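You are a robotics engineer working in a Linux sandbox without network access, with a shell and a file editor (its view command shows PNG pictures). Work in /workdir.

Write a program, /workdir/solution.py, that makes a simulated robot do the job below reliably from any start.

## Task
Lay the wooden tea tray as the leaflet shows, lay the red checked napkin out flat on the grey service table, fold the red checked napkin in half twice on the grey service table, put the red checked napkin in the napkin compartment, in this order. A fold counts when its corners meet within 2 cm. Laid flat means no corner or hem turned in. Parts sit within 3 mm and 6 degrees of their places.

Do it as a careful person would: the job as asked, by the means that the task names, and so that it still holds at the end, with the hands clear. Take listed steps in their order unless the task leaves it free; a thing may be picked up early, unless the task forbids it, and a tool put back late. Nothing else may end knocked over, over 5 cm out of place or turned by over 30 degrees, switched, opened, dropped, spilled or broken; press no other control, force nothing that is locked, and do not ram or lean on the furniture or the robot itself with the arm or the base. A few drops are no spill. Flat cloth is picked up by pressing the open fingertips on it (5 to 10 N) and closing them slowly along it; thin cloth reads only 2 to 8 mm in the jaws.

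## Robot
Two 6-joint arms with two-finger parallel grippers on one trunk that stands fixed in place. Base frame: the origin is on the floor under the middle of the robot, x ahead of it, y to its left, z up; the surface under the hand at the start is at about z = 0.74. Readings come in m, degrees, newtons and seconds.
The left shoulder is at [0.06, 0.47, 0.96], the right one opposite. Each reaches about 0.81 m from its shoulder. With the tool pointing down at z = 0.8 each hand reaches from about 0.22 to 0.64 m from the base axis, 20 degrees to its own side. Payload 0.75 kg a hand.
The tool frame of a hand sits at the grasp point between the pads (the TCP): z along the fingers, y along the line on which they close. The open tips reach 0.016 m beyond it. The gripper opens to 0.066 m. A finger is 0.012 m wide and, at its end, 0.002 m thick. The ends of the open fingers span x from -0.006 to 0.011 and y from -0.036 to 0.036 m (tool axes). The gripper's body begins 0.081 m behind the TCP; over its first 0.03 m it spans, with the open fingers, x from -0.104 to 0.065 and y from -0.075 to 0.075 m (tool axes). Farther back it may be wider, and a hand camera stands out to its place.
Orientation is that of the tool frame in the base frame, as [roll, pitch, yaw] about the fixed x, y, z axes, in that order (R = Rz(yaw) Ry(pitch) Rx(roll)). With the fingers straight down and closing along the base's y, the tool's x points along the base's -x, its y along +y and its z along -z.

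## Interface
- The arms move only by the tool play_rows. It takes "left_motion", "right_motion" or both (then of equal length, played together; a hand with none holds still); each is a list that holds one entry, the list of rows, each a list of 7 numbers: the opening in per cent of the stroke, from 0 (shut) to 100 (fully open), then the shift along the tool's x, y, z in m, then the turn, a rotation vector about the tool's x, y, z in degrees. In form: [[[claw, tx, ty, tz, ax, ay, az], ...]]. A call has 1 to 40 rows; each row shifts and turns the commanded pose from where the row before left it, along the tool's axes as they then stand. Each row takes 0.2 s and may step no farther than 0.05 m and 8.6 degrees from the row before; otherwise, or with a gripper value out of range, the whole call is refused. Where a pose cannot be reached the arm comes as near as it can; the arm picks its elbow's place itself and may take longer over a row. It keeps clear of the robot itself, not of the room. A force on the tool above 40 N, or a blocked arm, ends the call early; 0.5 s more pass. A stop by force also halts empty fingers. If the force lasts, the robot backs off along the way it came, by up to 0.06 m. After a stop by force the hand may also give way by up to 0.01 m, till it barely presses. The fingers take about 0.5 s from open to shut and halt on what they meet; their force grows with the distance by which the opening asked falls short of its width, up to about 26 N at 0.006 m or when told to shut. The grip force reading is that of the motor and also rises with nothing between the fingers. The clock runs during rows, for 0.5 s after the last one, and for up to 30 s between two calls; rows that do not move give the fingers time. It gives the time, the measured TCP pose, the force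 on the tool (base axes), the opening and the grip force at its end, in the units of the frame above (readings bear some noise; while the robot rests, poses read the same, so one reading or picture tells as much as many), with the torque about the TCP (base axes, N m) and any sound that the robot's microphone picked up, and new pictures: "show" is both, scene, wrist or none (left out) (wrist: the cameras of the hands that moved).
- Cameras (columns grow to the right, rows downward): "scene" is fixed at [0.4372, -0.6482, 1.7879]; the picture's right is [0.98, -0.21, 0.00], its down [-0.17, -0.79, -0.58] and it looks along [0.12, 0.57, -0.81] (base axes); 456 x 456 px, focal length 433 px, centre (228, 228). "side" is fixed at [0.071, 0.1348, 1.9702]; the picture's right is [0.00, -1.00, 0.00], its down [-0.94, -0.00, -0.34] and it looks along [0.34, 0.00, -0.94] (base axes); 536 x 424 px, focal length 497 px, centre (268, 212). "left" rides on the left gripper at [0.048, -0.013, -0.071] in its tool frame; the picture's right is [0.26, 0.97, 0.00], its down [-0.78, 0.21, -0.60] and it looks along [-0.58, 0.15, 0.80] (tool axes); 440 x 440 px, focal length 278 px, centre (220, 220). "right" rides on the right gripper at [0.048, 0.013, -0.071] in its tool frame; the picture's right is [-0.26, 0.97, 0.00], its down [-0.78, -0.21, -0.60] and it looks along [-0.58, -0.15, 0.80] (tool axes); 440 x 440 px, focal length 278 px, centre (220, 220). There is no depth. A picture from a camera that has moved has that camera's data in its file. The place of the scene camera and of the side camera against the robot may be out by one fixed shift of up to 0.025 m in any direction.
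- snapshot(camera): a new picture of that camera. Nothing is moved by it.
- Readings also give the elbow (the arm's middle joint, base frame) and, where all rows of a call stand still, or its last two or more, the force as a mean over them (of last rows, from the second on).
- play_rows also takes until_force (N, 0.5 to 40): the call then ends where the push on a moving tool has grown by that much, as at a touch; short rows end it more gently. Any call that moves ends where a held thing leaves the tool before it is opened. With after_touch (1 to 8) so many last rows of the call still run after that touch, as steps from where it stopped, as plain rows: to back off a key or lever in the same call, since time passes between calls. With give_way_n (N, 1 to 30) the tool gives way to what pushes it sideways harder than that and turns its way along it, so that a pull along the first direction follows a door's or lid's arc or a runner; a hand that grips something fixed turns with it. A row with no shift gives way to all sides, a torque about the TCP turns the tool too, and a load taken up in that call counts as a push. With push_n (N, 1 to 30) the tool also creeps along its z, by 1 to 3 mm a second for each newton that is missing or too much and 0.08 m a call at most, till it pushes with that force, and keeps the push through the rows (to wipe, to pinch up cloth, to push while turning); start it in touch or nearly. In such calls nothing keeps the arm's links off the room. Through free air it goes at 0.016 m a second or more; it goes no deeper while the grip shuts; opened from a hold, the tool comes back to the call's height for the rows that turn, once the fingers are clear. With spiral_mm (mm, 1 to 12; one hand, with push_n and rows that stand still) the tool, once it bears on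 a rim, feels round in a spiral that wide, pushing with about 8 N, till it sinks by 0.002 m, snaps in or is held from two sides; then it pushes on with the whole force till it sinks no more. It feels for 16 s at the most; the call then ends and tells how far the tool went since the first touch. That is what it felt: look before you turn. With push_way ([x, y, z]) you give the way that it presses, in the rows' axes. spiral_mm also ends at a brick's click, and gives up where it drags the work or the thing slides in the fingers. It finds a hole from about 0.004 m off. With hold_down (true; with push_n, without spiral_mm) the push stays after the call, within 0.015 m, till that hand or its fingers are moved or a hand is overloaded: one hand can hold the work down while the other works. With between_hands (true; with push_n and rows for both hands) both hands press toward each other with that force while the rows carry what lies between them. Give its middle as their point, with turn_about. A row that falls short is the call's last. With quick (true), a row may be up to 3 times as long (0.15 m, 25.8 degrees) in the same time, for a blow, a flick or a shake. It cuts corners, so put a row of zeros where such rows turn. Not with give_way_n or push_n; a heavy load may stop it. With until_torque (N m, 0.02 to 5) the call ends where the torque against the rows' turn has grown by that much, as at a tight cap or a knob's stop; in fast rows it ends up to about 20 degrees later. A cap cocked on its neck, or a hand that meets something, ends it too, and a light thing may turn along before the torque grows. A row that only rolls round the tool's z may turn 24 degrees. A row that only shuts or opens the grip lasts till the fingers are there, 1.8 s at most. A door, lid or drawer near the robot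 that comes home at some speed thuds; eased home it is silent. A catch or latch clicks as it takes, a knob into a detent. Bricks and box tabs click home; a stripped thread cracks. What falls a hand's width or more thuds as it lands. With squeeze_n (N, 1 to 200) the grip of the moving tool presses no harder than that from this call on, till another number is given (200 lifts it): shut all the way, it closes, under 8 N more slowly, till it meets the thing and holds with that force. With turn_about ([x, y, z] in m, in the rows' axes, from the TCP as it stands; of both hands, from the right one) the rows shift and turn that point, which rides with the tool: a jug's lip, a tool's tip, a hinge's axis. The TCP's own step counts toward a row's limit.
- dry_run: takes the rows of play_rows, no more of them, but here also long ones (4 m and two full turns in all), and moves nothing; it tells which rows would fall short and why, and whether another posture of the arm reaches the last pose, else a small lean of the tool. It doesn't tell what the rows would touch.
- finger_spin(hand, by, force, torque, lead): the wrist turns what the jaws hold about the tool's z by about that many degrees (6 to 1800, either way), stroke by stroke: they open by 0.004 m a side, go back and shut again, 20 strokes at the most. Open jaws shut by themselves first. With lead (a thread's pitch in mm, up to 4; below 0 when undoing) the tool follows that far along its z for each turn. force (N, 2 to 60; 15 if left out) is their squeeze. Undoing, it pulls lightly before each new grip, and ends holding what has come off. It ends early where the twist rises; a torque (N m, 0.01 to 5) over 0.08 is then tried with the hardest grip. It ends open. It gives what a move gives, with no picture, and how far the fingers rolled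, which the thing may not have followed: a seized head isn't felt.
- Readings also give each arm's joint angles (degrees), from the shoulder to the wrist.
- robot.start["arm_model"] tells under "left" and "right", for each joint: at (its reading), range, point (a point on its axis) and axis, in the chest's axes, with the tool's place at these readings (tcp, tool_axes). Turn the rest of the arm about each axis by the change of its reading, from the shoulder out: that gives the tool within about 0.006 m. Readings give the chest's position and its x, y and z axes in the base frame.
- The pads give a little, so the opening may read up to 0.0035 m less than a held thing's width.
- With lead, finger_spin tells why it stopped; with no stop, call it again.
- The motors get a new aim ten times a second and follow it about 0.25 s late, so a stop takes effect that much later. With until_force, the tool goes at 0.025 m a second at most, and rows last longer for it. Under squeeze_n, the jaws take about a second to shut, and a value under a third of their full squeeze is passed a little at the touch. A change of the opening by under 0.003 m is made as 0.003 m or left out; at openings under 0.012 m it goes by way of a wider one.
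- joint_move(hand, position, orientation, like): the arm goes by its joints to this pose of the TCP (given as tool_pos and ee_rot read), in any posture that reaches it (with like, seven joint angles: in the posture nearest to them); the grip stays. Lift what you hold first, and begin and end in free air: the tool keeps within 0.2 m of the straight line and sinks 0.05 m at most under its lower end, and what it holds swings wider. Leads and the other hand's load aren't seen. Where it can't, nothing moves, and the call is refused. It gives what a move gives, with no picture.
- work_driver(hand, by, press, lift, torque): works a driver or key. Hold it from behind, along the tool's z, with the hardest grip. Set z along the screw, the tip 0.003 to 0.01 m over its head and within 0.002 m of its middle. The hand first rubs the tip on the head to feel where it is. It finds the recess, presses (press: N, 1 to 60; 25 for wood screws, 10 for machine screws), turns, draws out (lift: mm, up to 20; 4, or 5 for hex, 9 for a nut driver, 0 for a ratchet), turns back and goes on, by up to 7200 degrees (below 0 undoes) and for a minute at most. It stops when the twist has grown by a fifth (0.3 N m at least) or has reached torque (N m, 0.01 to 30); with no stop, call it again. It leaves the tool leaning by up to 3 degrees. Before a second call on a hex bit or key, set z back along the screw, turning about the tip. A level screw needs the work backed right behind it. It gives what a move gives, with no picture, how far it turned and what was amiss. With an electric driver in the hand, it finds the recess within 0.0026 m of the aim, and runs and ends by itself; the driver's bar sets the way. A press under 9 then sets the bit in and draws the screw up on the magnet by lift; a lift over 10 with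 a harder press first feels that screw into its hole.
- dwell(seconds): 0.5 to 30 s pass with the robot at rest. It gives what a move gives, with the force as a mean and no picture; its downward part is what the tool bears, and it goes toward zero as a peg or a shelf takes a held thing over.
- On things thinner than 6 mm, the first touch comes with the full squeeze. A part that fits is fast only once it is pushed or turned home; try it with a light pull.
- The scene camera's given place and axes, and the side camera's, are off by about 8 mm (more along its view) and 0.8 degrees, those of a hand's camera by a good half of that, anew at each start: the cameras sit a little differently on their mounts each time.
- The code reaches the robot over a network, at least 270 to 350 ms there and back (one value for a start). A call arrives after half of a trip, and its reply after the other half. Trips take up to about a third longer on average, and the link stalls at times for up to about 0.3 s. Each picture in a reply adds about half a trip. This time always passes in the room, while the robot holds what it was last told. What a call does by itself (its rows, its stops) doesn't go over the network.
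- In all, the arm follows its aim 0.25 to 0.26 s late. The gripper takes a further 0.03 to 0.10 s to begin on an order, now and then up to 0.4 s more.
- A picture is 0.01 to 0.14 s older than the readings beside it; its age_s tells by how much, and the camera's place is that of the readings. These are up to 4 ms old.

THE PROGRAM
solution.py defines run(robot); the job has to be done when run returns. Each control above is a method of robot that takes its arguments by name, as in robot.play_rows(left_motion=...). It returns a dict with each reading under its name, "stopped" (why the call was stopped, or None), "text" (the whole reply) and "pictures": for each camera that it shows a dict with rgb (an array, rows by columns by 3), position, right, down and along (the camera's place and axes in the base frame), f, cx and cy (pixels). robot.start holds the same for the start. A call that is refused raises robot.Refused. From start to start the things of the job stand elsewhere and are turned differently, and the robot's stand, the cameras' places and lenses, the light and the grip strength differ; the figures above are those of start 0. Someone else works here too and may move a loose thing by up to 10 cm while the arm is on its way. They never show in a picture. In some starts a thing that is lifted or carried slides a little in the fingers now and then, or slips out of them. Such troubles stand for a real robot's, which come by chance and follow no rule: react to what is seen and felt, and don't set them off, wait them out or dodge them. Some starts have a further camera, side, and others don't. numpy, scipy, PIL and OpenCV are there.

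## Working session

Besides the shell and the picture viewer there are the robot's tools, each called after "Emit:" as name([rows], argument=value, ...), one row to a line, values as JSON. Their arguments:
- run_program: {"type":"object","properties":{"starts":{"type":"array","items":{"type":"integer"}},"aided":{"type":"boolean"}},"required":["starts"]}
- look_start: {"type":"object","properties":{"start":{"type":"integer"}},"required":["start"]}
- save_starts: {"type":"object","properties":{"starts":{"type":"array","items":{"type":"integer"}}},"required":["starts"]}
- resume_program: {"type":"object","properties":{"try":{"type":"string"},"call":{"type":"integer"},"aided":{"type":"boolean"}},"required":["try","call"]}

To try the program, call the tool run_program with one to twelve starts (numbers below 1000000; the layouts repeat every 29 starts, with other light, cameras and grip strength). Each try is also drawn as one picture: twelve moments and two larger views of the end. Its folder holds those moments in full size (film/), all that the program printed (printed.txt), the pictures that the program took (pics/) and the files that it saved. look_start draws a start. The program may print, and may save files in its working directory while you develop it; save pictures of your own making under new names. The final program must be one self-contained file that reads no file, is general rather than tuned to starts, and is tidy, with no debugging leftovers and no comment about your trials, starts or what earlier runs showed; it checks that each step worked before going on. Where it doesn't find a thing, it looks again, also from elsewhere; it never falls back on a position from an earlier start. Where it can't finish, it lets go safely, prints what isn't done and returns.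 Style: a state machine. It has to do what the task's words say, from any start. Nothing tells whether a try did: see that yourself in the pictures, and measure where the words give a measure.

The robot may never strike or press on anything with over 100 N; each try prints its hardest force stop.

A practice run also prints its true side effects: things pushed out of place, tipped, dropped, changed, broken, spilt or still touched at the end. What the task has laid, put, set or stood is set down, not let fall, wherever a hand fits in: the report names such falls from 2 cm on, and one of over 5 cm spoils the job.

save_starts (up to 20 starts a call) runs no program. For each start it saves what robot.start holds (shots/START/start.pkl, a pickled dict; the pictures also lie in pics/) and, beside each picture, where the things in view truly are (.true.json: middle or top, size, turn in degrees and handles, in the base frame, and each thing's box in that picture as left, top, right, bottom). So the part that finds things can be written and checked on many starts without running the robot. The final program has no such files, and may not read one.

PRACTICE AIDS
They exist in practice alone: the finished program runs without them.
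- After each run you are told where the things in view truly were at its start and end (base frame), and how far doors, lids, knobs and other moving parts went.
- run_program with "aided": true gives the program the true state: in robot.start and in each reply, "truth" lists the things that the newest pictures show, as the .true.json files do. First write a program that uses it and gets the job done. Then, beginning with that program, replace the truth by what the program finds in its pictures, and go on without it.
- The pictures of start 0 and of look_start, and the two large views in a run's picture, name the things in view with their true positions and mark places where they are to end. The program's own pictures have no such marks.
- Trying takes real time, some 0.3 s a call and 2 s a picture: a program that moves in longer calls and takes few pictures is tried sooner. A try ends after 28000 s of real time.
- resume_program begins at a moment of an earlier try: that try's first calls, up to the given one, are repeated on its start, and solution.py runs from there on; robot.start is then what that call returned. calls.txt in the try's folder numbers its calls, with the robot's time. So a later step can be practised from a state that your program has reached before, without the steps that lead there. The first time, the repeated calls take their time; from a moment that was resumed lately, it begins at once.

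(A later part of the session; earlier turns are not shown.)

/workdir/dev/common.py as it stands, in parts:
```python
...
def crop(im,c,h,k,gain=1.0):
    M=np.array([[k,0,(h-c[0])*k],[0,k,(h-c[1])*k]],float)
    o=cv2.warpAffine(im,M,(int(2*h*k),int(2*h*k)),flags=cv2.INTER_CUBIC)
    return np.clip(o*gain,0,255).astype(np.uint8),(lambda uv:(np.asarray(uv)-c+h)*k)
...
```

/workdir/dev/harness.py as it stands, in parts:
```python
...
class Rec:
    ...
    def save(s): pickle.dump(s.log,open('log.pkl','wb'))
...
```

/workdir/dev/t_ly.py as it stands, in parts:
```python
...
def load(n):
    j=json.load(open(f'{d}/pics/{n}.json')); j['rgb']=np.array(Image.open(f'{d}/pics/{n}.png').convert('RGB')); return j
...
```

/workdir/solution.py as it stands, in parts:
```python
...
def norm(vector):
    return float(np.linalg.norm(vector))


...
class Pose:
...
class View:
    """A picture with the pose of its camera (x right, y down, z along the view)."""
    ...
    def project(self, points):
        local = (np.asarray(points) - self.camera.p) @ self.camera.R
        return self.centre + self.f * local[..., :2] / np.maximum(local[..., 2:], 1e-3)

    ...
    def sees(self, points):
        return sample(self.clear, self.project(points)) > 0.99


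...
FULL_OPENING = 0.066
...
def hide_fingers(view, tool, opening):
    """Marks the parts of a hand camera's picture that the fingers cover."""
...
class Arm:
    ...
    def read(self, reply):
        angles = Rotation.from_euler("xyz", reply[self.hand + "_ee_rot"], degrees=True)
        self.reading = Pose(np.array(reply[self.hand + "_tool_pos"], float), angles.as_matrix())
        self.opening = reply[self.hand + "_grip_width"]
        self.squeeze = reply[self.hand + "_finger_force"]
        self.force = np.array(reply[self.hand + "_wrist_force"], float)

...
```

Emit:
run_program(starts=[203,204,205,206,207,209,210,211,212], aided=true)

```text
start 203: the program ran to its end; ended at 162 s after 60 calls; force stops 0; side effects: none; picture: runs/055_start203/film.png
truly, at the start (base frame, m): small steel teapot middle [0.478, 0.561, 0.78], turned -167.0 degrees; tea infuser middle [0.414, 0.401, 0.764], turned 21.0 degrees; teapot lid middle [0.389, 0.273, 0.755], turned -89.0 degrees; clay cup middle [0.594, 0.275, 0.771], turned 3.0 degrees; red checked napkin middle [0.438, 0.042, 0.74], its own corners [[0.287, 0.223, 0.741], [0.26, -0.099, 0.741], [0.582, -0.131, 0.741], [0.608, 0.191, 0.741]], 100% lying open; grey service table top [0.57, 0.09, 0.74], turned -90.0 degrees; napkin compartment top [0.369, -0.255, 0.746], turned -90.0 degrees; wooden tea tray middle [0.438, -0.255, 0.753], turned -90.0 degrees
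truly, at the end (base frame, m): small steel teapot middle [0.478, 0.561, 0.78], turned -167.0 degrees; tea infuser middle [0.403, -0.262, 0.77], turned -134.0 degrees; teapot lid middle [0.389, 0.273, 0.755], turned -89.0 degrees; clay cup middle [0.594, 0.275, 0.771], turned 3.0 degrees; red checked napkin middle [0.438, 0.042, 0.74], its own corners [[0.287, 0.223, 0.741], [0.26, -0.099, 0.741], [0.582, -0.131, 0.741], [0.608, 0.191, 0.741]], 100% lying open; grey service table top [0.57, 0.09, 0.74], turned -90.0 degrees; napkin compartment top [0.369, -0.255, 0.746], turned -90.0 degrees; wooden tea tray middle [0.438, -0.255, 0.753], turned -90.0 degrees
Not done: lay the tea tray; lay the napkin out flat; fold the napkin twice; put the napkin in its compartment | real 239

start 204: the program ran to its end; ended at 102 s after 38 calls; force stops 1, the hardest at 40 N; side effects: none; picture: runs/055_start204/film.png
truly, at the start (base frame, m): small steel teapot middle [0.582, 0.383, 0.78], turned -118.0 degrees; tea infuser middle [0.389, 0.274, 0.764], turned -2.0 degrees; teapot lid middle [0.504, 0.215, 0.755], turned 153.0 degrees; clay cup middle [0.332, 0.457, 0.771], turned 33.0 degrees; red checked napkin middle [0.413, 0.005, 0.74], its own corners [[0.242, 0.167, 0.741], [0.253, -0.156, 0.741], [0.576, -0.151, 0.741], [0.564, 0.172, 0.741]], 100% lying open; grey service table top [0.57, 0.04, 0.74], turned -90.0 degrees; napkin compartment top [0.369, -0.305, 0.746], turned -90.0 degrees; wooden tea tray middle [0.438, -0.305, 0.753], turned -90.0 degrees
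truly, at the end (base frame, m): small steel teapot middle [0.582, 0.383, 0.78], turned -118.0 degrees; tea infuser middle [0.366, 0.27, 0.764], turned -43.0 degrees; teapot lid middle [0.504, 0.215, 0.755], turned 153.0 degrees; clay cup middle [0.332, 0.457, 0.771], turned 33.0 degrees; red checked napkin middle [0.413, 0.005, 0.74], its own corners [[0.242, 0.167, 0.741], [0.253, -0.156, 0.741], [0.576, -0.151, 0.741], [0.564, 0.172, 0.741]], 100% lying open; grey service table top [0.57, 0.04, 0.74], turned -90.0 degrees; napkin compartment top [0.369, -0.305, 0.746], turned -90.0 degrees; wooden tea tray middle [0.438, -0.305, 0.753], turned -90.0 degrees
Not done: lay the tea tray; lay the napkin out flat; fold the napkin twice; put the napkin in its compartment | real 142

start 205: the program ran to its end; ended at 130 s after 52 calls; force stops 0; side effects: none; picture: runs/055_start205/film.png
truly, at the start (base frame, m): small steel teapot middle [0.498, 0.237, 0.78], turned -171.0 degrees; tea infuser middle [0.292, 0.216, 0.764], turned 12.0 degrees; teapot lid middle [0.288, 0.348, 0.755], turned 26.0 degrees; clay cup middle [0.427, 0.385, 0.771], turned -132.0 degrees; red checked napkin middle [0.414, 0.011, 0.74], its own corners [[0.22, 0.147, 0.741], [0.278, -0.171, 0.741], [0.597, -0.12, 0.741], [0.539, 0.198, 0.741]], 100% lying open; grey service table top [0.52, 0.04, 0.74], turned -90.0 degrees; napkin compartment top [0.319, -0.305, 0.746], turned -90.0 degrees; wooden tea tray middle [0.388, -0.305, 0.753], turned -90.0 degrees; tea tray leaflet middle [0.705, -0.183, 0.873], turned -98.0 degrees
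truly, at the end (base frame, m): small steel teapot middle [0.498, 0.237, 0.78], turned -171.0 degrees; tea infuser middle [0.333, 0.033, 0.764], turned 31.0 degrees; teapot lid middle [0.288, 0.348, 0.755], turned 26.0 degrees; clay cup middle [0.427, 0.385, 0.771], turned -132.0 degrees; red checked napkin middle [0.414, 0.011, 0.74], its own corners [[0.22, 0.147, 0.741], [0.278, -0.171, 0.741], [0.597, -0.12, 0.741], [0.539, 0.198, 0.741]], 100% lying open; grey service table top [0.52, 0.04, 0.74], turned -90.0 degrees; napkin compartment top [0.319, -0.305, 0.746], turned -90.0 degrees; wooden tea tray middle [0.388, -0.305, 0.753], turned -90.0 degrees
Not done: lay the tea tray; lay the napkin out flat; fold the napkin twice; put the napkin in its compartment | real 192

start 206: the program ran to its end; ended at 137 s after 52 calls; force stops 0; side effects: none; picture: runs/055_start206/film.png
truly, at the start (base frame, m): small steel teapot middle [0.762, 0.454, 0.78], turned 132.0 degrees; tea infuser middle [0.436, 0.349, 0.764], turned -46.0 degrees; teapot lid middle [0.539, 0.218, 0.755], turned -156.0 degrees; clay cup middle [0.579, 0.334, 0.771], turned -178.0 degrees; red checked napkin middle [0.46, 0.023, 0.74], its own corners [[0.298, 0.195, 0.741], [0.291, -0.128, 0.741], [0.613, -0.142, 0.741], [0.621, 0.181, 0.741]], 100% lying open; grey service table top [0.62, 0.04, 0.74], turned -90.0 degrees; napkin compartment top [0.419, -0.305, 0.746], turned -90.0 degrees
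truly, at the end (base frame, m): small steel teapot middle [0.762, 0.454, 0.78], turned 132.0 degrees; tea infuser middle [0.458, -0.305, 0.77], turned -139.0 degrees; teapot lid middle [0.539, 0.218, 0.755], turned -156.0 degrees; clay cup middle [0.579, 0.334, 0.771], turned -178.0 degrees; red checked napkin middle [0.46, 0.023, 0.74], its own corners [[0.298, 0.195, 0.741], [0.291, -0.128, 0.741], [0.613, -0.142, 0.741], [0.621, 0.181, 0.741]], 100% lying open; grey service table top [0.62, 0.04, 0.74], turned -90.0 degrees; napkin compartment top [0.419, -0.305, 0.746], turned -90.0 degrees; wooden tea tray middle [0.488, -0.305, 0.753], turned -90.0 degrees
Not done: lay the tea tray; lay the napkin out flat; fold the napkin twice; put the napkin in its compartment | real 197

start 207: the program ran to its end; ended at 93 s after 35 calls; force stops 0; side effects: none; picture: runs/055_start207/film.png
truly, at the start (base frame, m): small steel teapot middle [0.674, 0.226, 0.78], turned 164.0 degrees; tea infuser middle [0.432, 0.202, 0.764], turned 110.0 degrees; teapot lid middle [0.312, 0.279, 0.755], turned -58.0 degrees; clay cup middle [0.292, 0.39, 0.771], turned -156.0 degrees; red checked napkin middle [0.374, 0.016, 0.74], its own corners [[0.199, 0.174, 0.741], [0.218, -0.148, 0.741], [0.541, -0.136, 0.741], [0.522, 0.187, 0.741]], 100% lying open; grey service table top [0.52, 0.04, 0.74], turned -90.0 degrees; napkin compartment top [0.319, -0.305, 0.746], turned -90.0 degrees; wooden tea tray middle [0.388, -0.305, 0.753], turned -90.0 degrees; tea tray leaflet middle [0.714, -0.095, 0.873], turned -101.0 degrees
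truly, at the end (base frame, m): small steel teapot middle [0.674, 0.226, 0.78], turned 164.0 degrees; tea infuser middle [0.422, 0.233, 0.764], turned 127.0 degrees; teapot lid middle [0.312, 0.279, 0.755], turned -58.0 degrees; clay cup middle [0.292, 0.39, 0.771], turned -156.0 degrees; red checked napkin middle [0.374, 0.016, 0.74], its own corners [[0.199, 0.174, 0.741], [0.218, -0.148, 0.741], [0.541, -0.136, 0.741], [0.522, 0.187, 0.741]], 100% lying open; grey service table top [0.52, 0.04, 0.74], turned -90.0 degrees; napkin compartment top [0.319, -0.305, 0.746], turned -90.0 degrees; wooden tea tray middle [0.388, -0.305, 0.753], turned -90.0 degrees
Not done: lay the tea tray; lay the napkin out flat; fold the napkin twice; put the napkin in its compartment | real 129

start 209: the program ran to its end; ended at 135 s after 51 calls; force stops 0; side effects: none; picture: runs/055_start209/film.png
truly, at the start (base frame, m): small steel teapot middle [0.632, 0.411, 0.78], turned -107.0 degrees; tea infuser middle [0.369, 0.424, 0.764], turned -143.0 degrees; teapot lid middle [0.504, 0.427, 0.755], turned -7.0 degrees; clay cup middle [0.445, 0.268, 0.771], turned -31.0 degrees; red checked napkin middle [0.382, 0.054, 0.74], its own corners [[0.22, 0.226, 0.741], [0.213, -0.097, 0.74], [0.536, -0.111, 0.741], [0.543, 0.212, 0.741]], 100% lying open; grey service table top [0.57, 0.09, 0.74], turned -90.0 degrees; napkin compartment top [0.369, -0.255, 0.746], turned -90.0 degrees; wooden tea tray middle [0.438, -0.255, 0.753], turned -90.0 degrees
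truly, at the end (base frame, m): small steel teapot middle [0.632, 0.411, 0.78], turned -107.0 degrees; tea infuser middle [0.384, -0.213, 0.77], turned -170.0 degrees; teapot lid middle [0.504, 0.427, 0.755], turned -7.0 degrees; clay cup middle [0.445, 0.268, 0.771], turned -31.0 degrees; red checked napkin middle [0.382, 0.054, 0.74], its own corners [[0.22, 0.226, 0.741], [0.213, -0.097, 0.74], [0.536, -0.111, 0.741], [0.543, 0.212, 0.741]], 100% lying open; grey service table top [0.57, 0.09, 0.74], turned -90.0 degrees; napkin compartment top [0.369, -0.255, 0.746], turned -90.0 degrees; wooden tea tray middle [0.438, -0.255, 0.753], turned -90.0 degrees
Not done: lay the tea tray; lay the napkin out flat; fold the napkin twice; put the napkin in its compartment | real 185

start 210: the program ran to its end; ended at 108 s after 38 calls; force stops 0; side effects: none; picture: runs/055_start210/film.png
truly, at the start (base frame, m): small steel teapot middle [0.444, 0.266, 0.78], turned -73.0 degrees; tea infuser middle [0.314, 0.29, 0.764], turned 110.0 degrees; teapot lid middle [0.454, 0.403, 0.755], turned -89.0 degrees; clay cup middle [0.693, 0.258, 0.771], turned 122.0 degrees; red checked napkin middle [0.438, 0.034, 0.74], its own corners [[0.239, 0.162, 0.741], [0.31, -0.154, 0.741], [0.626, -0.089, 0.741], [0.555, 0.226, 0.741]], 100% lying open; grey service table top [0.52, 0.04, 0.74], turned -90.0 degrees; napkin compartment top [0.319, -0.305, 0.746], turned -90.0 degrees; wooden tea tray middle [0.388, -0.305, 0.753], turned -90.0 degrees; tea tray leaflet middle [0.751, -0.067, 0.873], turned -90.0 degrees
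truly, at the end (base frame, m): small steel teapot middle [0.444, 0.266, 0.78], turned -73.0 degrees; tea infuser middle [0.313, 0.262, 0.764], turned -39.0 degrees; teapot lid middle [0.454, 0.403, 0.755], turned -89.0 degrees; clay cup middle [0.693, 0.258, 0.771], turned 122.0 degrees; red checked napkin middle [0.438, 0.034, 0.74], its own corners [[0.239, 0.162, 0.741], [0.31, -0.154, 0.741], [0.626, -0.089, 0.741], [0.555, 0.226, 0.741]], 100% lying open; grey service table top [0.52, 0.04, 0.74], turned -90.0 degrees; napkin compartment top [0.319, -0.305, 0.746], turned -90.0 degrees; wooden tea tray middle [0.388, -0.305, 0.753], turned -90.0 degrees
Not done: lay the tea tray; lay the napkin out flat; fold the napkin twice; put the napkin in its compartment | real 150

start 211: the program ran to its end; ended at 159 s after 60 calls; force stops 0; side effects: none; picture: runs/055_start211/film.png
truly, at the start (base frame, m): small steel teapot middle [0.56, 0.443, 0.78], turned 32.0 degrees; tea infuser middle [0.292, 0.388, 0.764], turned -69.0 degrees; teapot lid middle [0.387, 0.442, 0.755], turned -68.0 degrees; clay cup middle [0.42, 0.318, 0.771], turned -158.0 degrees; red checked napkin middle [0.433, 0.08, 0.741], its own corners [[0.254, 0.235, 0.741], [0.279, -0.087, 0.741], [0.601, -0.069, 0.744], [0.577, 0.253, 0.741]], 100% lying open; grey service table top [0.52, 0.04, 0.74], turned -90.0 degrees; napkin compartment top [0.319, -0.305, 0.746], turned -90.0 degrees; wooden tea tray middle [0.388, -0.305, 0.753], turned -90.0 degrees
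truly, at the end (base frame, m): small steel teapot middle [0.56, 0.443, 0.78], turned 32.0 degrees; tea infuser middle [0.326, 0.033, 0.764], turned -122.0 degrees; teapot lid middle [0.387, 0.442, 0.755], turned -68.0 degrees; clay cup middle [0.42, 0.318, 0.771], turned -158.0 degrees; red checked napkin middle [0.433, 0.08, 0.741], its own corners [[0.254, 0.235, 0.741], [0.279, -0.087, 0.741], [0.601, -0.069, 0.744], [0.577, 0.253, 0.741]], 100% lying open; grey service table top [0.52, 0.04, 0.74], turned -90.0 degrees; napkin compartment top [0.319, -0.305, 0.746], turned -90.0 degrees; wooden tea tray middle [0.388, -0.305, 0.753], turned -90.0 degrees
Not done: lay the tea tray; lay the napkin out flat; fold the napkin twice; put the napkin in its compartment | real 231

start 212: the program ran to its end; ended at 151 s after 55 calls; force stops 0; side effects: none; picture: runs/055_start212/film.png
truly, at the start (base frame, m): small steel teapot middle [0.533, 0.534, 0.78], turned -125.0 degrees; tea infuser middle [0.425, 0.307, 0.764], turned 35.0 degrees; teapot lid middle [0.285, 0.337, 0.755], turned 0.0 degrees; clay cup middle [0.36, 0.516, 0.771], turned 153.0 degrees; red checked napkin middle [0.439, 0.065, 0.74], its own corners [[0.236, 0.186, 0.741], [0.317, -0.126, 0.741], [0.631, -0.052, 0.741], [0.55, 0.261, 0.741]], 100% lying open; grey service table top [0.57, 0.09, 0.74], turned -90.0 degrees; napkin compartment top [0.369, -0.255, 0.746], turned -90.0 degrees; wooden tea tray middle [0.438, -0.255, 0.753], turned -90.0 degrees
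truly, at the end (base frame, m): small steel teapot middle [0.533, 0.534, 0.78], turned -125.0 degrees; tea infuser middle [0.378, -0.206, 0.77], turned 16.0 degrees; teapot lid middle [0.285, 0.337, 0.755], turned 0.0 degrees; clay cup middle [0.36, 0.516, 0.771], turned 153.0 degrees; red checked napkin middle [0.439, 0.065, 0.74], its own corners [[0.236, 0.186, 0.741], [0.317, -0.126, 0.741], [0.631, -0.052, 0.741], [0.55, 0.261, 0.741]], 100% lying open; grey service table top [0.57, 0.09, 0.74], turned -90.0 degrees; napkin compartment top [0.369, -0.255, 0.746], turned -90.0 degrees; wooden tea tray middle [0.438, -0.255, 0.753], turned -90.0 degrees
Not done: lay the tea tray; lay the napkin out flat; fold the napkin twice; put the napkin in its compartment | real 211
```

```bash
cd /workdir/runs; for s in 203 204 205 206 207 209 210 211 212; do echo "== $s"; grep -E "provoke|laid|holes|lying|right |gripped|turned w|stood|END|right_infuser:" 055_start$s/out.txt | sed -e "s/'size'[^]]*]//" | cut -c1-230; done
```

```text
== 203
provoke yaw 281 cost 8.4
   laid w 65.9 {'centre': [0.403, -0.262, 0.77], , 'yaw': -134.0, 'tilt': 80, 'foot_top_z': [0.731, 0.809]}
   holes 0.017 [0.544 0.286]
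   holes 0.011 [0.586 0.282]
   holes 0.033 [0.532 0.668]
   holes 0.025 [0.612 0.666]
   holes 0.037 [ 0.54  -0.102]
   holes 0.072 [ 0.404 -0.258]
   lying span 0.22 sup 0.54 398,-261,771 yaw -170 {'centre': [0.403, -0.262, 0.77], , 'yaw': -134.0, 'tilt': 80, 'foot_top_z': [0.731, 0.809]}
   holes 0.044 [ 0.406 -0.255]
   lying span 0.05 sup 0.46 411,-255,771 yaw 14 {'centre': [0.403, -0.262, 0.77], , 'yaw': -134.0, 'tilt': 80, 'foot_top_z': [0.731, 0.809]}
   holes 0.056 [ 0.381 -0.255]
   lying span 0.03 sup 0.40 382,-256,771 yaw -62 {'centre': [0.403, -0.262, 0.77], , 'yaw': -134.0, 'tilt': 80, 'foot_top_z': [0.731, 0.809]}
   holes 0.053 [0.426 0.538]
   lying span 0.22 sup 0.47 438,553,766 yaw -103 {'centre': [0.403, -0.262, 0.77], , 'yaw': -134.0, 'tilt': 80, 'foot_top_z': [0.731, 0.809]}
   holes 0.014 [0.486 0.561]
   lying span 0.05 sup 0.44 498,569,765 yaw 19 {'centre': [0.403, -0.262, 0.77], , 'yaw': -134.0, 'tilt': 80, 'foot_top_z': [0.731, 0.809]}
   holes 0.014 [0.526 0.597]
   lying span 0.03 sup 0.31 530,602,765 yaw 34 {'centre': [0.403, -0.262, 0.77], , 'yaw': -134.0, 'tilt': 80, 'foot_top_z': [0.731, 0.809]}
   holes 0.012 [0.426 0.278]
   holes 0.031 [0.2   0.472]
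   holes 0.023 [0.496 0.574]
   holes 0.023 [0.356 0.24 ]
   holes 0.096 [ 0.404 -0.254]
   lying span 0.22 sup 0.57 412,-254,771 yaw -5 {'centre': [0.403, -0.262, 0.77], , 'yaw': -134.0, 'tilt': 80, 'foot_top_z': [0.731, 0.809]}
   holes 0.039 [ 0.408 -0.254]
   lying span 0.05 sup 0.50 412,-256,772 yaw 13 {'centre': [0.403, -0.262, 0.77], , 'yaw': -134.0, 'tilt': 80, 'foot_top_z': [0.731, 0.809]}
   holes 0.053 [ 0.382 -0.254]
   lying span 0.03 sup 0.45 380,-252,771 yaw -146 {'centre': [0.403, -0.262, 0.77], , 'yaw': -134.0, 'tilt': 80, 'foot_top_z': [0.731, 0.809]}
right_infuser: the infuser is not in sight
END {'centre': [0.403, -0.262, 0.77], , 'yaw': -134.0, 'tilt': 80, 'foot_top_z': [0.731, 0.809]}
== 204
provoke yaw 193 cost 5.9
   laid w 66.1 {'centre': [0.366, 0.27, 0.764], , 'yaw': -43.0, 'tilt': 79, 'foot_top_z': [0.724, 0.804]}
   holes 0.144 [0.374 0.276]
   lying span 0.22 sup 0.61 365,271,765 yaw -169 {'centre': [0.366, 0.27, 0.764], , 'yaw': -43.0, 'tilt': 79, 'foot_top_z': [0.724, 0.804]}
   holes 0.054 [0.375 0.271]
   lying span 0.05 sup 0.28 375,271,765 yaw 164 {'centre': [0.366, 0.27, 0.764], , 'yaw': -43.0, 'tilt': 79, 'foot_top_z': [0.724, 0.804]}
   holes 0.050 [0.373 0.279]
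   lying span 0.03 sup 0.32 375,283,765 yaw 102 {'centre': [0.366, 0.27, 0.764], , 'yaw': -43.0, 'tilt': 79, 'foot_top_z': [0.724, 0.804]}
   holes 0.018 [0.624 0.37 ]
   holes 0.046 [0.372 0.28 ]
   lying span 0.22 sup 0.77 368,270,765 yaw -96 {'centre': [0.366, 0.27, 0.764], , 'yaw': -43.0, 'tilt': 79, 'foot_top_z': [0.724, 0.804]}
   holes 0.053 [0.374 0.272]
   lying span 0.05 sup 0.41 377,274,765 yaw 12 {'centre': [0.366, 0.27, 0.764], , 'yaw': -43.0, 'tilt': 79, 'foot_top_z': [0.724, 0.804]}
   holes 0.048 [0.375 0.278]
   lying span 0.03 sup 0.42 379,277,765 yaw 14 {'centre': [0.366, 0.27, 0.764], , 'yaw': -43.0, 'tilt': 79, 'foot_top_z': [0.724, 0.804]}
   holes 0.026 [0.782 0.62 ]
   holes 0.074 [0.376 0.266]
   lying span 0.22 sup 0.43 381,271,765 yaw 1 {'centre': [0.366, 0.27, 0.764], , 'yaw': -43.0, 'tilt': 79, 'foot_top_z': [0.724, 0.804]}
   holes 0.045 [0.375 0.271]
   lying span 0.05 sup 0.32 377,269,765 yaw -165 {'centre': [0.366, 0.27, 0.764], , 'yaw': -43.0, 'tilt': 79, 'foot_top_z': [0.724, 0.804]}
   holes 0.051 [0.371 0.285]
   lying span 0.03 sup 0.36 371,289,765 yaw -135 {'centre': [0.366, 0.27, 0.764], , 'yaw': -43.0, 'tilt': 79, 'foot_top_z': [0.724, 0.804]}
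   holes 0.064 [ 0.694 -0.037]
   lying span 0.22 sup 0.56 692,-37,765 yaw -108 {'centre': [0.366, 0.27, 0.764], , 'yaw': -43.0, 'tilt': 79, 'foot_top_z': [0.724, 0.804]}
   holes 0.045 [ 0.712 -0.001]
   lying span 0.05 sup 0.38 717,6,765 yaw -150 {'centre': [0.366, 0.27, 0.764], , 'yaw': -43.0, 'tilt': 79, 'foot_top_z': [0.724, 0.804]}
   holes 0.046 [0.745 0.034]
   lying span 0.03 sup 0.27 747,42,765 yaw 167 {'centre': [0.366, 0.27, 0.764], , 'yaw': -43.0, 'tilt': 79, 'foot_top_z': [0.724, 0.804]}
right_infuser: the right hand was stopped on its way: stopped in row 2 (right hand): the force on the tool passed its limit at 40 N (the readings are from after the stop); the commanded pose is now the measured one
END {'centre': [0.366, 0.27, 0.764], , 'yaw': -43.0, 'tilt': 79, 'foot_top_z': [0.724, 0.804]}
== 205
provoke yaw 327 cost inf
provoke yaw 82 cost 6.1
   laid w 65.9 {'centre': [0.333, 0.033, 0.764], , 'yaw': 31.0, 'tilt': 79, 'foot_top_z': [0.725, 0.803]}
   holes 0.029 [0.558 0.214]
   holes 0.008 [0.504 0.202]
   holes 0.018 [0.544 0.62 ]
   holes 0.016 [0.74 0.62]
   holes 0.015 [0.554 0.254]
   holes 0.044 [ 0.575 -0.309]
   lying span 0.22 sup 0.44 586,-315,766 yaw -93 {'centre': [0.333, 0.033, 0.764], , 'yaw': 31.0, 'tilt': 79, 'foot_top_z': [0.725, 0.803]}
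   holes 0.017 [ 0.584 -0.267]
   lying span 0.05 sup 0.29 586,-262,765 yaw -93 {'centre': [0.333, 0.033, 0.764], , 'yaw': 31.0, 'tilt': 79, 'foot_top_z': [0.725, 0.803]}
   holes 0.020 [ 0.592 -0.274]
   lying span 0.03 sup 0.20 593,-269,765 yaw 126 {'centre': [0.333, 0.033, 0.764], , 'yaw': 31.0, 'tilt': 79, 'foot_top_z': [0.725, 0.803]}
   holes 0.012 [0.546 0.238]
   holes 0.007 [0.482 0.272]
   holes 0.025 [0.332 0.614]
   holes 0.016 [0.544 0.612]
   holes 0.020 [0.328 0.018]
   holes 0.043 [ 0.655 -0.175]
   lying span 0.22 sup 0.43 664,-173,765 yaw 19 {'centre': [0.333, 0.033, 0.764], , 'yaw': 31.0, 'tilt': 79, 'foot_top_z': [0.725, 0.803]}
   holes 0.042 [ 0.686 -0.159]
   lying span 0.05 sup 0.23 700,-158,765 yaw 145 {'centre': [0.333, 0.033, 0.764], , 'yaw': 31.0, 'tilt': 79, 'foot_top_z': [0.725, 0.803]}
   holes 0.044 [ 0.67  -0.188]
   lying span 0.03 sup 0.33 685,-185,765 yaw -41 {'centre': [0.333, 0.033, 0.764], , 'yaw': 31.0, 'tilt': 79, 'foot_top_z': [0.725, 0.803]}
right_infuser: the infuser is not in sight
END {'centre': [0.333, 0.033, 0.764], , 'yaw': 31.0, 'tilt': 79, 'foot_top_z': [0.725, 0.803]}
== 206
provoke yaw 310 cost 7.6
   laid w 66.0 {'centre': [0.458, -0.305, 0.77], , 'yaw': -139.0, 'tilt': 79, 'foot_top_z': [0.731, 0.809]}
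   holes 0.023 [0.492 0.246]
   holes 0.020 [0.77  0.464]
   holes 0.022 [0.556 0.626]
   holes 0.030 [0.72  0.496]
   holes 0.013 [0.488 0.208]
   holes 0.076 [ 0.456 -0.302]
   lying span 0.22 sup 0.58 454,-306,772 yaw -50 {'centre': [0.458, -0.305, 0.77], , 'yaw': -139.0, 'tilt': 79, 'foot_top_z': [0.731, 0.809]}
   holes 0.042 [ 0.458 -0.3  ]
   lying span 0.05 sup 0.55 463,-300,771 yaw 42 {'centre': [0.458, -0.305, 0.77], , 'yaw': -139.0, 'tilt': 79, 'foot_top_z': [0.731, 0.809]}
   holes 0.046 [ 0.433 -0.306]
   lying span 0.03 sup 0.41 431,-305,771 yaw -179 {'centre': [0.458, -0.305, 0.77], , 'yaw': -139.0, 'tilt': 79, 'foot_top_z': [0.731, 0.809]}
   holes 0.015 [0.494 0.216]
   holes 0.027 [0.72 0.5 ]
   holes 0.022 [0.394 0.616]
   holes 0.021 [0.5   0.612]
   holes 0.022 [0.486 0.198]
   holes 0.109 [ 0.448 -0.296]
   lying span 0.22 sup 0.53 446,-296,771 yaw 132 {'centre': [0.458, -0.305, 0.77], , 'yaw': -139.0, 'tilt': 79, 'foot_top_z': [0.731, 0.809]}
   holes 0.043 [ 0.458 -0.3  ]
   lying span 0.05 sup 0.54 465,-301,771 yaw 44 {'centre': [0.458, -0.305, 0.77], , 'yaw': -139.0, 'tilt': 79, 'foot_top_z': [0.731, 0.809]}
   holes 0.046 [ 0.435 -0.307]
   lying span 0.03 sup 0.52 435,-306,771 yaw -177 {'centre': [0.458, -0.305, 0.77], , 'yaw': -139.0, 'tilt': 79, 'foot_top_z': [0.731, 0.809]}
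right_infuser: the infuser is not in sight
END {'centre': [0.458, -0.305, 0.77], , 'yaw': -139.0, 'tilt': 79, 'foot_top_z': [0.731, 0.809]}
== 207
provoke yaw 99 cost 5.4
   laid w 66.0 {'centre': [0.428, 0.23, 0.764], , 'yaw': 172.0, 'tilt': 79, 'foot_top_z': [0.72, 0.808]}
   holes 0.117 [0.42  0.222]
   lying span 0.22 sup 0.54 428,224,765 yaw 99 {'centre': [0.428, 0.23, 0.764], , 'yaw': 172.0, 'tilt': 79, 'foot_top_z': [0.72, 0.808]}
   holes 0.047 [0.432 0.22 ]
   lying span 0.05 sup 0.46 436,215,766 yaw -70 {'centre': [0.428, 0.23, 0.764], , 'yaw': 172.0, 'tilt': 79, 'foot_top_z': [0.72, 0.808]}
   holes 0.045 [0.43  0.229]
   lying span 0.03 sup 0.59 430,233,765 yaw -166 {'centre': [0.428, 0.23, 0.764], , 'yaw': 172.0, 'tilt': 79, 'foot_top_z': [0.72, 0.808]}
   right left 6.5 [ 0.49  0.12 -0.87] [-0.6  -0.5  -0.63]
   gripped w 47.1 {'centre': [0.427, 0.234, 0.767], , 'yaw': -169.0, 'tilt': 88, 'foot_top_z': [0.73, 0.804]}
right_infuser: the fingers haven't got the infuser's flange
END {'centre': [0.422, 0.233, 0.764], , 'yaw': 127.0, 'tilt': 79, 'foot_top_z': [0.73, 0.799]}
== 209
provoke yaw 103 cost 7.4
   laid w 66.0 {'centre': [0.384, -0.213, 0.77], , 'yaw': -170.0, 'tilt': 79, 'foot_top_z': [0.733, 0.808]}
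   holes 0.018 [0.446 0.246]
   holes 0.016 [0.626 0.432]
   holes 0.026 [0.638 0.664]
   holes 0.024 [0.806 0.664]
   holes 0.020 [ 0.45 -0.14]
   holes 0.058 [ 0.381 -0.223]
   lying span 0.22 sup 0.74 381,-218,771 yaw 98 {'centre': [0.384, -0.213, 0.77], , 'yaw': -170.0, 'tilt': 79, 'foot_top_z': [0.733, 0.808]}
   holes 0.038 [ 0.393 -0.218]
   lying span 0.05 sup 0.46 395,-218,772 yaw -76 {'centre': [0.384, -0.213, 0.77], , 'yaw': -170.0, 'tilt': 79, 'foot_top_z': [0.733, 0.808]}
   holes 0.040 [ 0.365 -0.22 ]
   lying span 0.03 sup 0.47 364,-219,771 yaw -168 {'centre': [0.384, -0.213, 0.77], , 'yaw': -170.0, 'tilt': 79, 'foot_top_z': [0.733, 0.808]}
   holes 0.022 [0.466 0.392]
   holes 0.018 [0.536 0.406]
   holes 0.030 [0.29 0.66]
   holes 0.021 [0.67  0.418]
   holes 0.020 [0.21  0.212]
   holes 0.027 [ 0.379 -0.275]
right_infuser: the infuser is not in sight
END {'centre': [0.384, -0.213, 0.77], , 'yaw': -170.0, 'tilt': 79, 'foot_top_z': [0.733, 0.808]}
== 210
provoke yaw 260 cost 5.8
   laid w 65.9 {'centre': [0.313, 0.262, 0.764], , 'yaw': -39.0, 'tilt': 79, 'foot_top_z': [0.724, 0.805]}
   holes 0.110 [0.312 0.27 ]
   lying span 0.22 sup 0.60 312,267,765 yaw -95 {'centre': [0.313, 0.262, 0.764], , 'yaw': -39.0, 'tilt': 79, 'foot_top_z': [0.724, 0.805]}
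   holes 0.044 [0.318 0.269]
   lying span 0.05 sup 0.45 325,265,765 yaw -3 {'centre': [0.313, 0.262, 0.764], , 'yaw': -39.0, 'tilt': 79, 'foot_top_z': [0.724, 0.805]}
   holes 0.045 [0.295 0.277]
   lying span 0.03 sup 0.35 297,280,765 yaw -48 {'centre': [0.313, 0.262, 0.764], , 'yaw': -39.0, 'tilt': 79, 'foot_top_z': [0.724, 0.805]}
   holes 0.012 [0.692 0.258]
   holes 0.026 [0.56  0.624]
   holes 0.022 [0.76  0.622]
   holes 0.012 [0.47  0.248]
   holes 0.033 [ 0.656 -0.056]
   holes 0.100 [0.316 0.274]
   lying span 0.22 sup 0.42 322,271,765 yaw -21 {'centre': [0.313, 0.262, 0.764], , 'yaw': -39.0, 'tilt': 79, 'foot_top_z': [0.724, 0.805]}
   holes 0.039 [0.318 0.269]
   lying span 0.05 sup 0.44 324,264,765 yaw -4 {'centre': [0.313, 0.262, 0.764], , 'yaw': -39.0, 'tilt': 79, 'foot_top_z': [0.724, 0.805]}
   holes 0.049 [0.294 0.274]
   lying span 0.03 sup 0.38 295,276,765 yaw -62 {'centre': [0.313, 0.262, 0.764], , 'yaw': -39.0, 'tilt': 79, 'foot_top_z': [0.724, 0.805]}
   holes 0.012 [0.416 0.294]
   holes 0.026 [0.404 0.616]
   holes 0.025 [0.498 0.614]
   holes 0.025 [0.47  0.298]
   holes 0.026 [ 0.332 -0.304]
right_infuser: the infuser is not in sight
END {'centre': [0.313, 0.262, 0.764], , 'yaw': -39.0, 'tilt': 79, 'foot_top_z': [0.724, 0.805]}
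== 211
provoke yaw 161 cost 5.3
   laid w 66.0 {'centre': [0.326, 0.033, 0.764], , 'yaw': -122.0, 'tilt': 79, 'foot_top_z': [0.72, 0.809]}
   holes 0.027 [0.42  0.316]
   holes 0.013 [0.572 0.424]
   holes 0.036 [0.638 0.626]
   holes 0.028 [0.79  0.624]
   holes 0.111 [0.332 0.028]
   lying span 0.22 sup 0.60 336,28,765 yaw -20 {'centre': [0.326, 0.033, 0.764], , 'yaw': -122.0, 'tilt': 79, 'foot_top_z': [0.72, 0.809]}
   holes 0.044 [0.336 0.034]
   lying span 0.05 sup 0.45 340,30,765 yaw -14 {'centre': [0.326, 0.033, 0.764], , 'yaw': -122.0, 'tilt': 79, 'foot_top_z': [0.72, 0.809]}
   holes 0.041 [0.336 0.032]
   lying span 0.03 sup 0.45 340,34,765 yaw 70 {'centre': [0.326, 0.033, 0.764], , 'yaw': -122.0, 'tilt': 79, 'foot_top_z': [0.72, 0.809]}
   holes 0.071 [ 0.581 -0.038]
   lying span 0.22 sup 0.50 591,-28,766 yaw -167 {'centre': [0.326, 0.033, 0.764], , 'yaw': -122.0, 'tilt': 79, 'foot_top_z': [0.72, 0.809]}
   holes 0.057 [ 0.639 -0.012]
   lying span 0.05 sup 0.38 648,-12,765 yaw -5 {'centre': [0.326, 0.033, 0.764], , 'yaw': -122.0, 'tilt': 79, 'foot_top_z': [0.72, 0.809]}
   holes 0.047 [ 0.618 -0.042]
   lying span 0.03 sup 0.34 621,-36,765 yaw 30 {'centre': [0.326, 0.033, 0.764], , 'yaw': -122.0, 'tilt': 79, 'foot_top_z': [0.72, 0.809]}
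   holes 0.024 [0.12  0.514]
   holes 0.022 [0.61 0.49]
   holes 0.025 [0.292 0.616]
   holes 0.024 [0.488 0.614]
   holes 0.094 [0.332 0.03 ]
   lying span 0.22 sup 0.54 328,32,765 yaw 159 {'centre': [0.326, 0.033, 0.764], , 'yaw': -122.0, 'tilt': 79, 'foot_top_z': [0.72, 0.809]}
   holes 0.047 [0.336 0.032]
   lying span 0.05 sup 0.49 341,30,765 yaw -14 {'centre': [0.326, 0.033, 0.764], , 'yaw': -122.0, 'tilt': 79, 'foot_top_z': [0.72, 0.809]}
   holes 0.042 [0.337 0.034]
   lying span 0.03 sup 0.48 337,38,765 yaw -174 {'centre': [0.326, 0.033, 0.764], , 'yaw': -122.0, 'tilt': 79, 'foot_top_z': [0.72, 0.809]}
   holes 0.056 [ 0.623 -0.072]
   lying span 0.22 sup 0.46 621,-73,765 yaw -83 {'centre': [0.326, 0.033, 0.764], , 'yaw': -122.0, 'tilt': 79, 'foot_top_z': [0.72, 0.809]}
   holes 0.050 [ 0.631 -0.047]
   lying span 0.05 sup 0.40 637,-44,766 yaw -160 {'centre': [0.326, 0.033, 0.764], , 'yaw': -122.0, 'tilt': 79, 'foot_top_z': [0.72, 0.809]}
   holes 0.045 [ 0.617 -0.074]
   lying span 0.03 sup 0.38 618,-69,765 yaw 96 {'centre': [0.326, 0.033, 0.764], , 'yaw': -122.0, 'tilt': 79, 'foot_top_z': [0.72, 0.809]}
right_infuser: the infuser is not in sight
END {'centre': [0.326, 0.033, 0.764], , 'yaw': -122.0, 'tilt': 79, 'foot_top_z': [0.72, 0.809]}
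== 212
provoke yaw 206 cost inf
provoke yaw 106 cost 7.5
   laid w 65.9 {'centre': [0.378, -0.206, 0.77], , 'yaw': 16.0, 'tilt': 79, 'foot_top_z': [0.732, 0.808]}
   holes 0.015 [0.522 0.156]
   holes 0.017 [0.818 0.138]
   holes 0.032 [0.586 0.52 ]
   holes 0.028 [0.804 0.664]
   holes 0.028 [ 0.396 -0.106]
   holes 0.077 [ 0.705 -0.021]
   lying span 0.22 sup 0.46 703,-23,765 yaw -98 {'centre': [0.378, -0.206, 0.77], , 'yaw': 16.0, 'tilt': 79, 'foot_top_z': [0.732, 0.808]}
   holes 0.033 [0.711 0.005]
   lying span 0.05 sup 0.28 727,17,765 yaw -45 {'centre': [0.378, -0.206, 0.77], , 'yaw': 16.0, 'tilt': 79, 'foot_top_z': [0.732, 0.808]}
   holes 0.049 [0.719 0.045]
   lying span 0.03 sup 0.34 723,47,765 yaw -161 {'centre': [0.378, -0.206, 0.77], , 'yaw': 16.0, 'tilt': 79, 'foot_top_z': [0.732, 0.808]}
   holes 0.024 [0.364 0.53 ]
   holes 0.031 [0.534 0.558]
   holes 0.026 [0.434 0.66 ]
   holes 0.028 [0.496 0.658]
   holes 0.015 [0.214 0.036]
   holes 0.092 [ 0.389 -0.201]
   lying span 0.22 sup 0.77 376,-200,771 yaw -165 {'centre': [0.378, -0.206, 0.77], , 'yaw': 16.0, 'tilt': 79, 'foot_top_z': [0.732, 0.808]}
   holes 0.042 [ 0.388 -0.208]
   lying span 0.05 sup 0.42 389,-203,771 yaw 106 {'centre': [0.378, -0.206, 0.77], , 'yaw': 16.0, 'tilt': 79, 'foot_top_z': [0.732, 0.808]}
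   holes 0.046 [ 0.359 -0.211]
   lying span 0.03 sup 0.47 356,-209,771 yaw -150 {'centre': [0.378, -0.206, 0.77], , 'yaw': 16.0, 'tilt': 79, 'foot_top_z': [0.732, 0.808]}
right_infuser: the infuser is not in sight
END {'centre': [0.378, -0.206, 0.77], , 'yaw': 16.0, 'tilt': 79, 'foot_top_z': [0.732, 0.808]}
```

```bash
cd /workdir/dev; cat > t_ly2.py <<'EOF'
import sys,glob,pickle,re; sys.argv=['x','203']; sys.path.insert(0,'/workdir')
from PIL import Image,ImageDraw
from solution import *
def data():
    out=[]
    for d in sorted(glob.glob('/workdir/runs/055_start*')):
        yaw=float(re.findall(r'provoke yaw (\d+)',open(d+'/out.txt').read())[-1])
        for e in pickle.load(open(d+'/log.pkl','rb')):
            n=e.get('notes',{}).get('ly')
            if not n: continue
            p=dict(e['pictures'][n['hand']]); p['rgb']=cv2.imdecode(p['png'],1)
            v=View(p,Pose(*n['cam'])); hide_fingers(v,Pose(*n['tool']),FULL_OPENING)
            out.append(dict(v=v,start=d[-3:],yaw=yaw,c=np.array(n['truth']['centre']),span=n['span'],tray=Pose(*n['tray']),truth=n['truth'],hand=n['hand']))
    return out
def tile(o,pts=None,size=240):
    v=o['v']; m=v.project(o['c']); h=int(0.05*v.f/norm(v.camera.p-o['c']))
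    im=Image.fromarray(v.rgb).crop((int(m[0])-h,int(m[1])-h,int(m[0])+h,int(m[1])+h)).resize((size,size),Image.BICUBIC); D=ImageDraw.Draw(im)
    if pts is not None:
        for p in (v.project(pts)+.5-[int(m[0])-h,int(m[1])-h])*size/2/h: D.ellipse([p[0]-.7,p[1]-.7,p[0]+.7,p[1]+.7],fill=(255,255,0))
    D.text((2,2),o['start']+' %.2f'%norm(v.camera.p-o['c']),fill=(0,255,0))
    return np.array(im)
def sheet(tiles,n=6):
    tiles=tiles+[0*tiles[0]]*(-len(tiles)%n)
    Image.fromarray(np.vstack([np.hstack(tiles[k:k+n]) for k in range(0,len(tiles),n)])).save('/workdir/view/a.png')
if __name__=='__main__':
    D=data(); print(len(D),D[0]['truth'])
    T=[o for o in D if o['v'].sees(o['c'][None])[0] and norm(o['v'].camera.p-o['c'])<.25]
    print(len(T)); sheet([tile(o) for o in T[::max(len(T)//24,1)][:30]])
EOF
python3 t_ly2.py
```

```text
133 {'name': 'tea infuser', 'centre': [0.403, -0.262, 0.77], 'size': [0.058, 0.058, 0.048], 'yaw': -134.0, 'tilt': 80, 'foot_top_z': [0.731, 0.809]}
28
```

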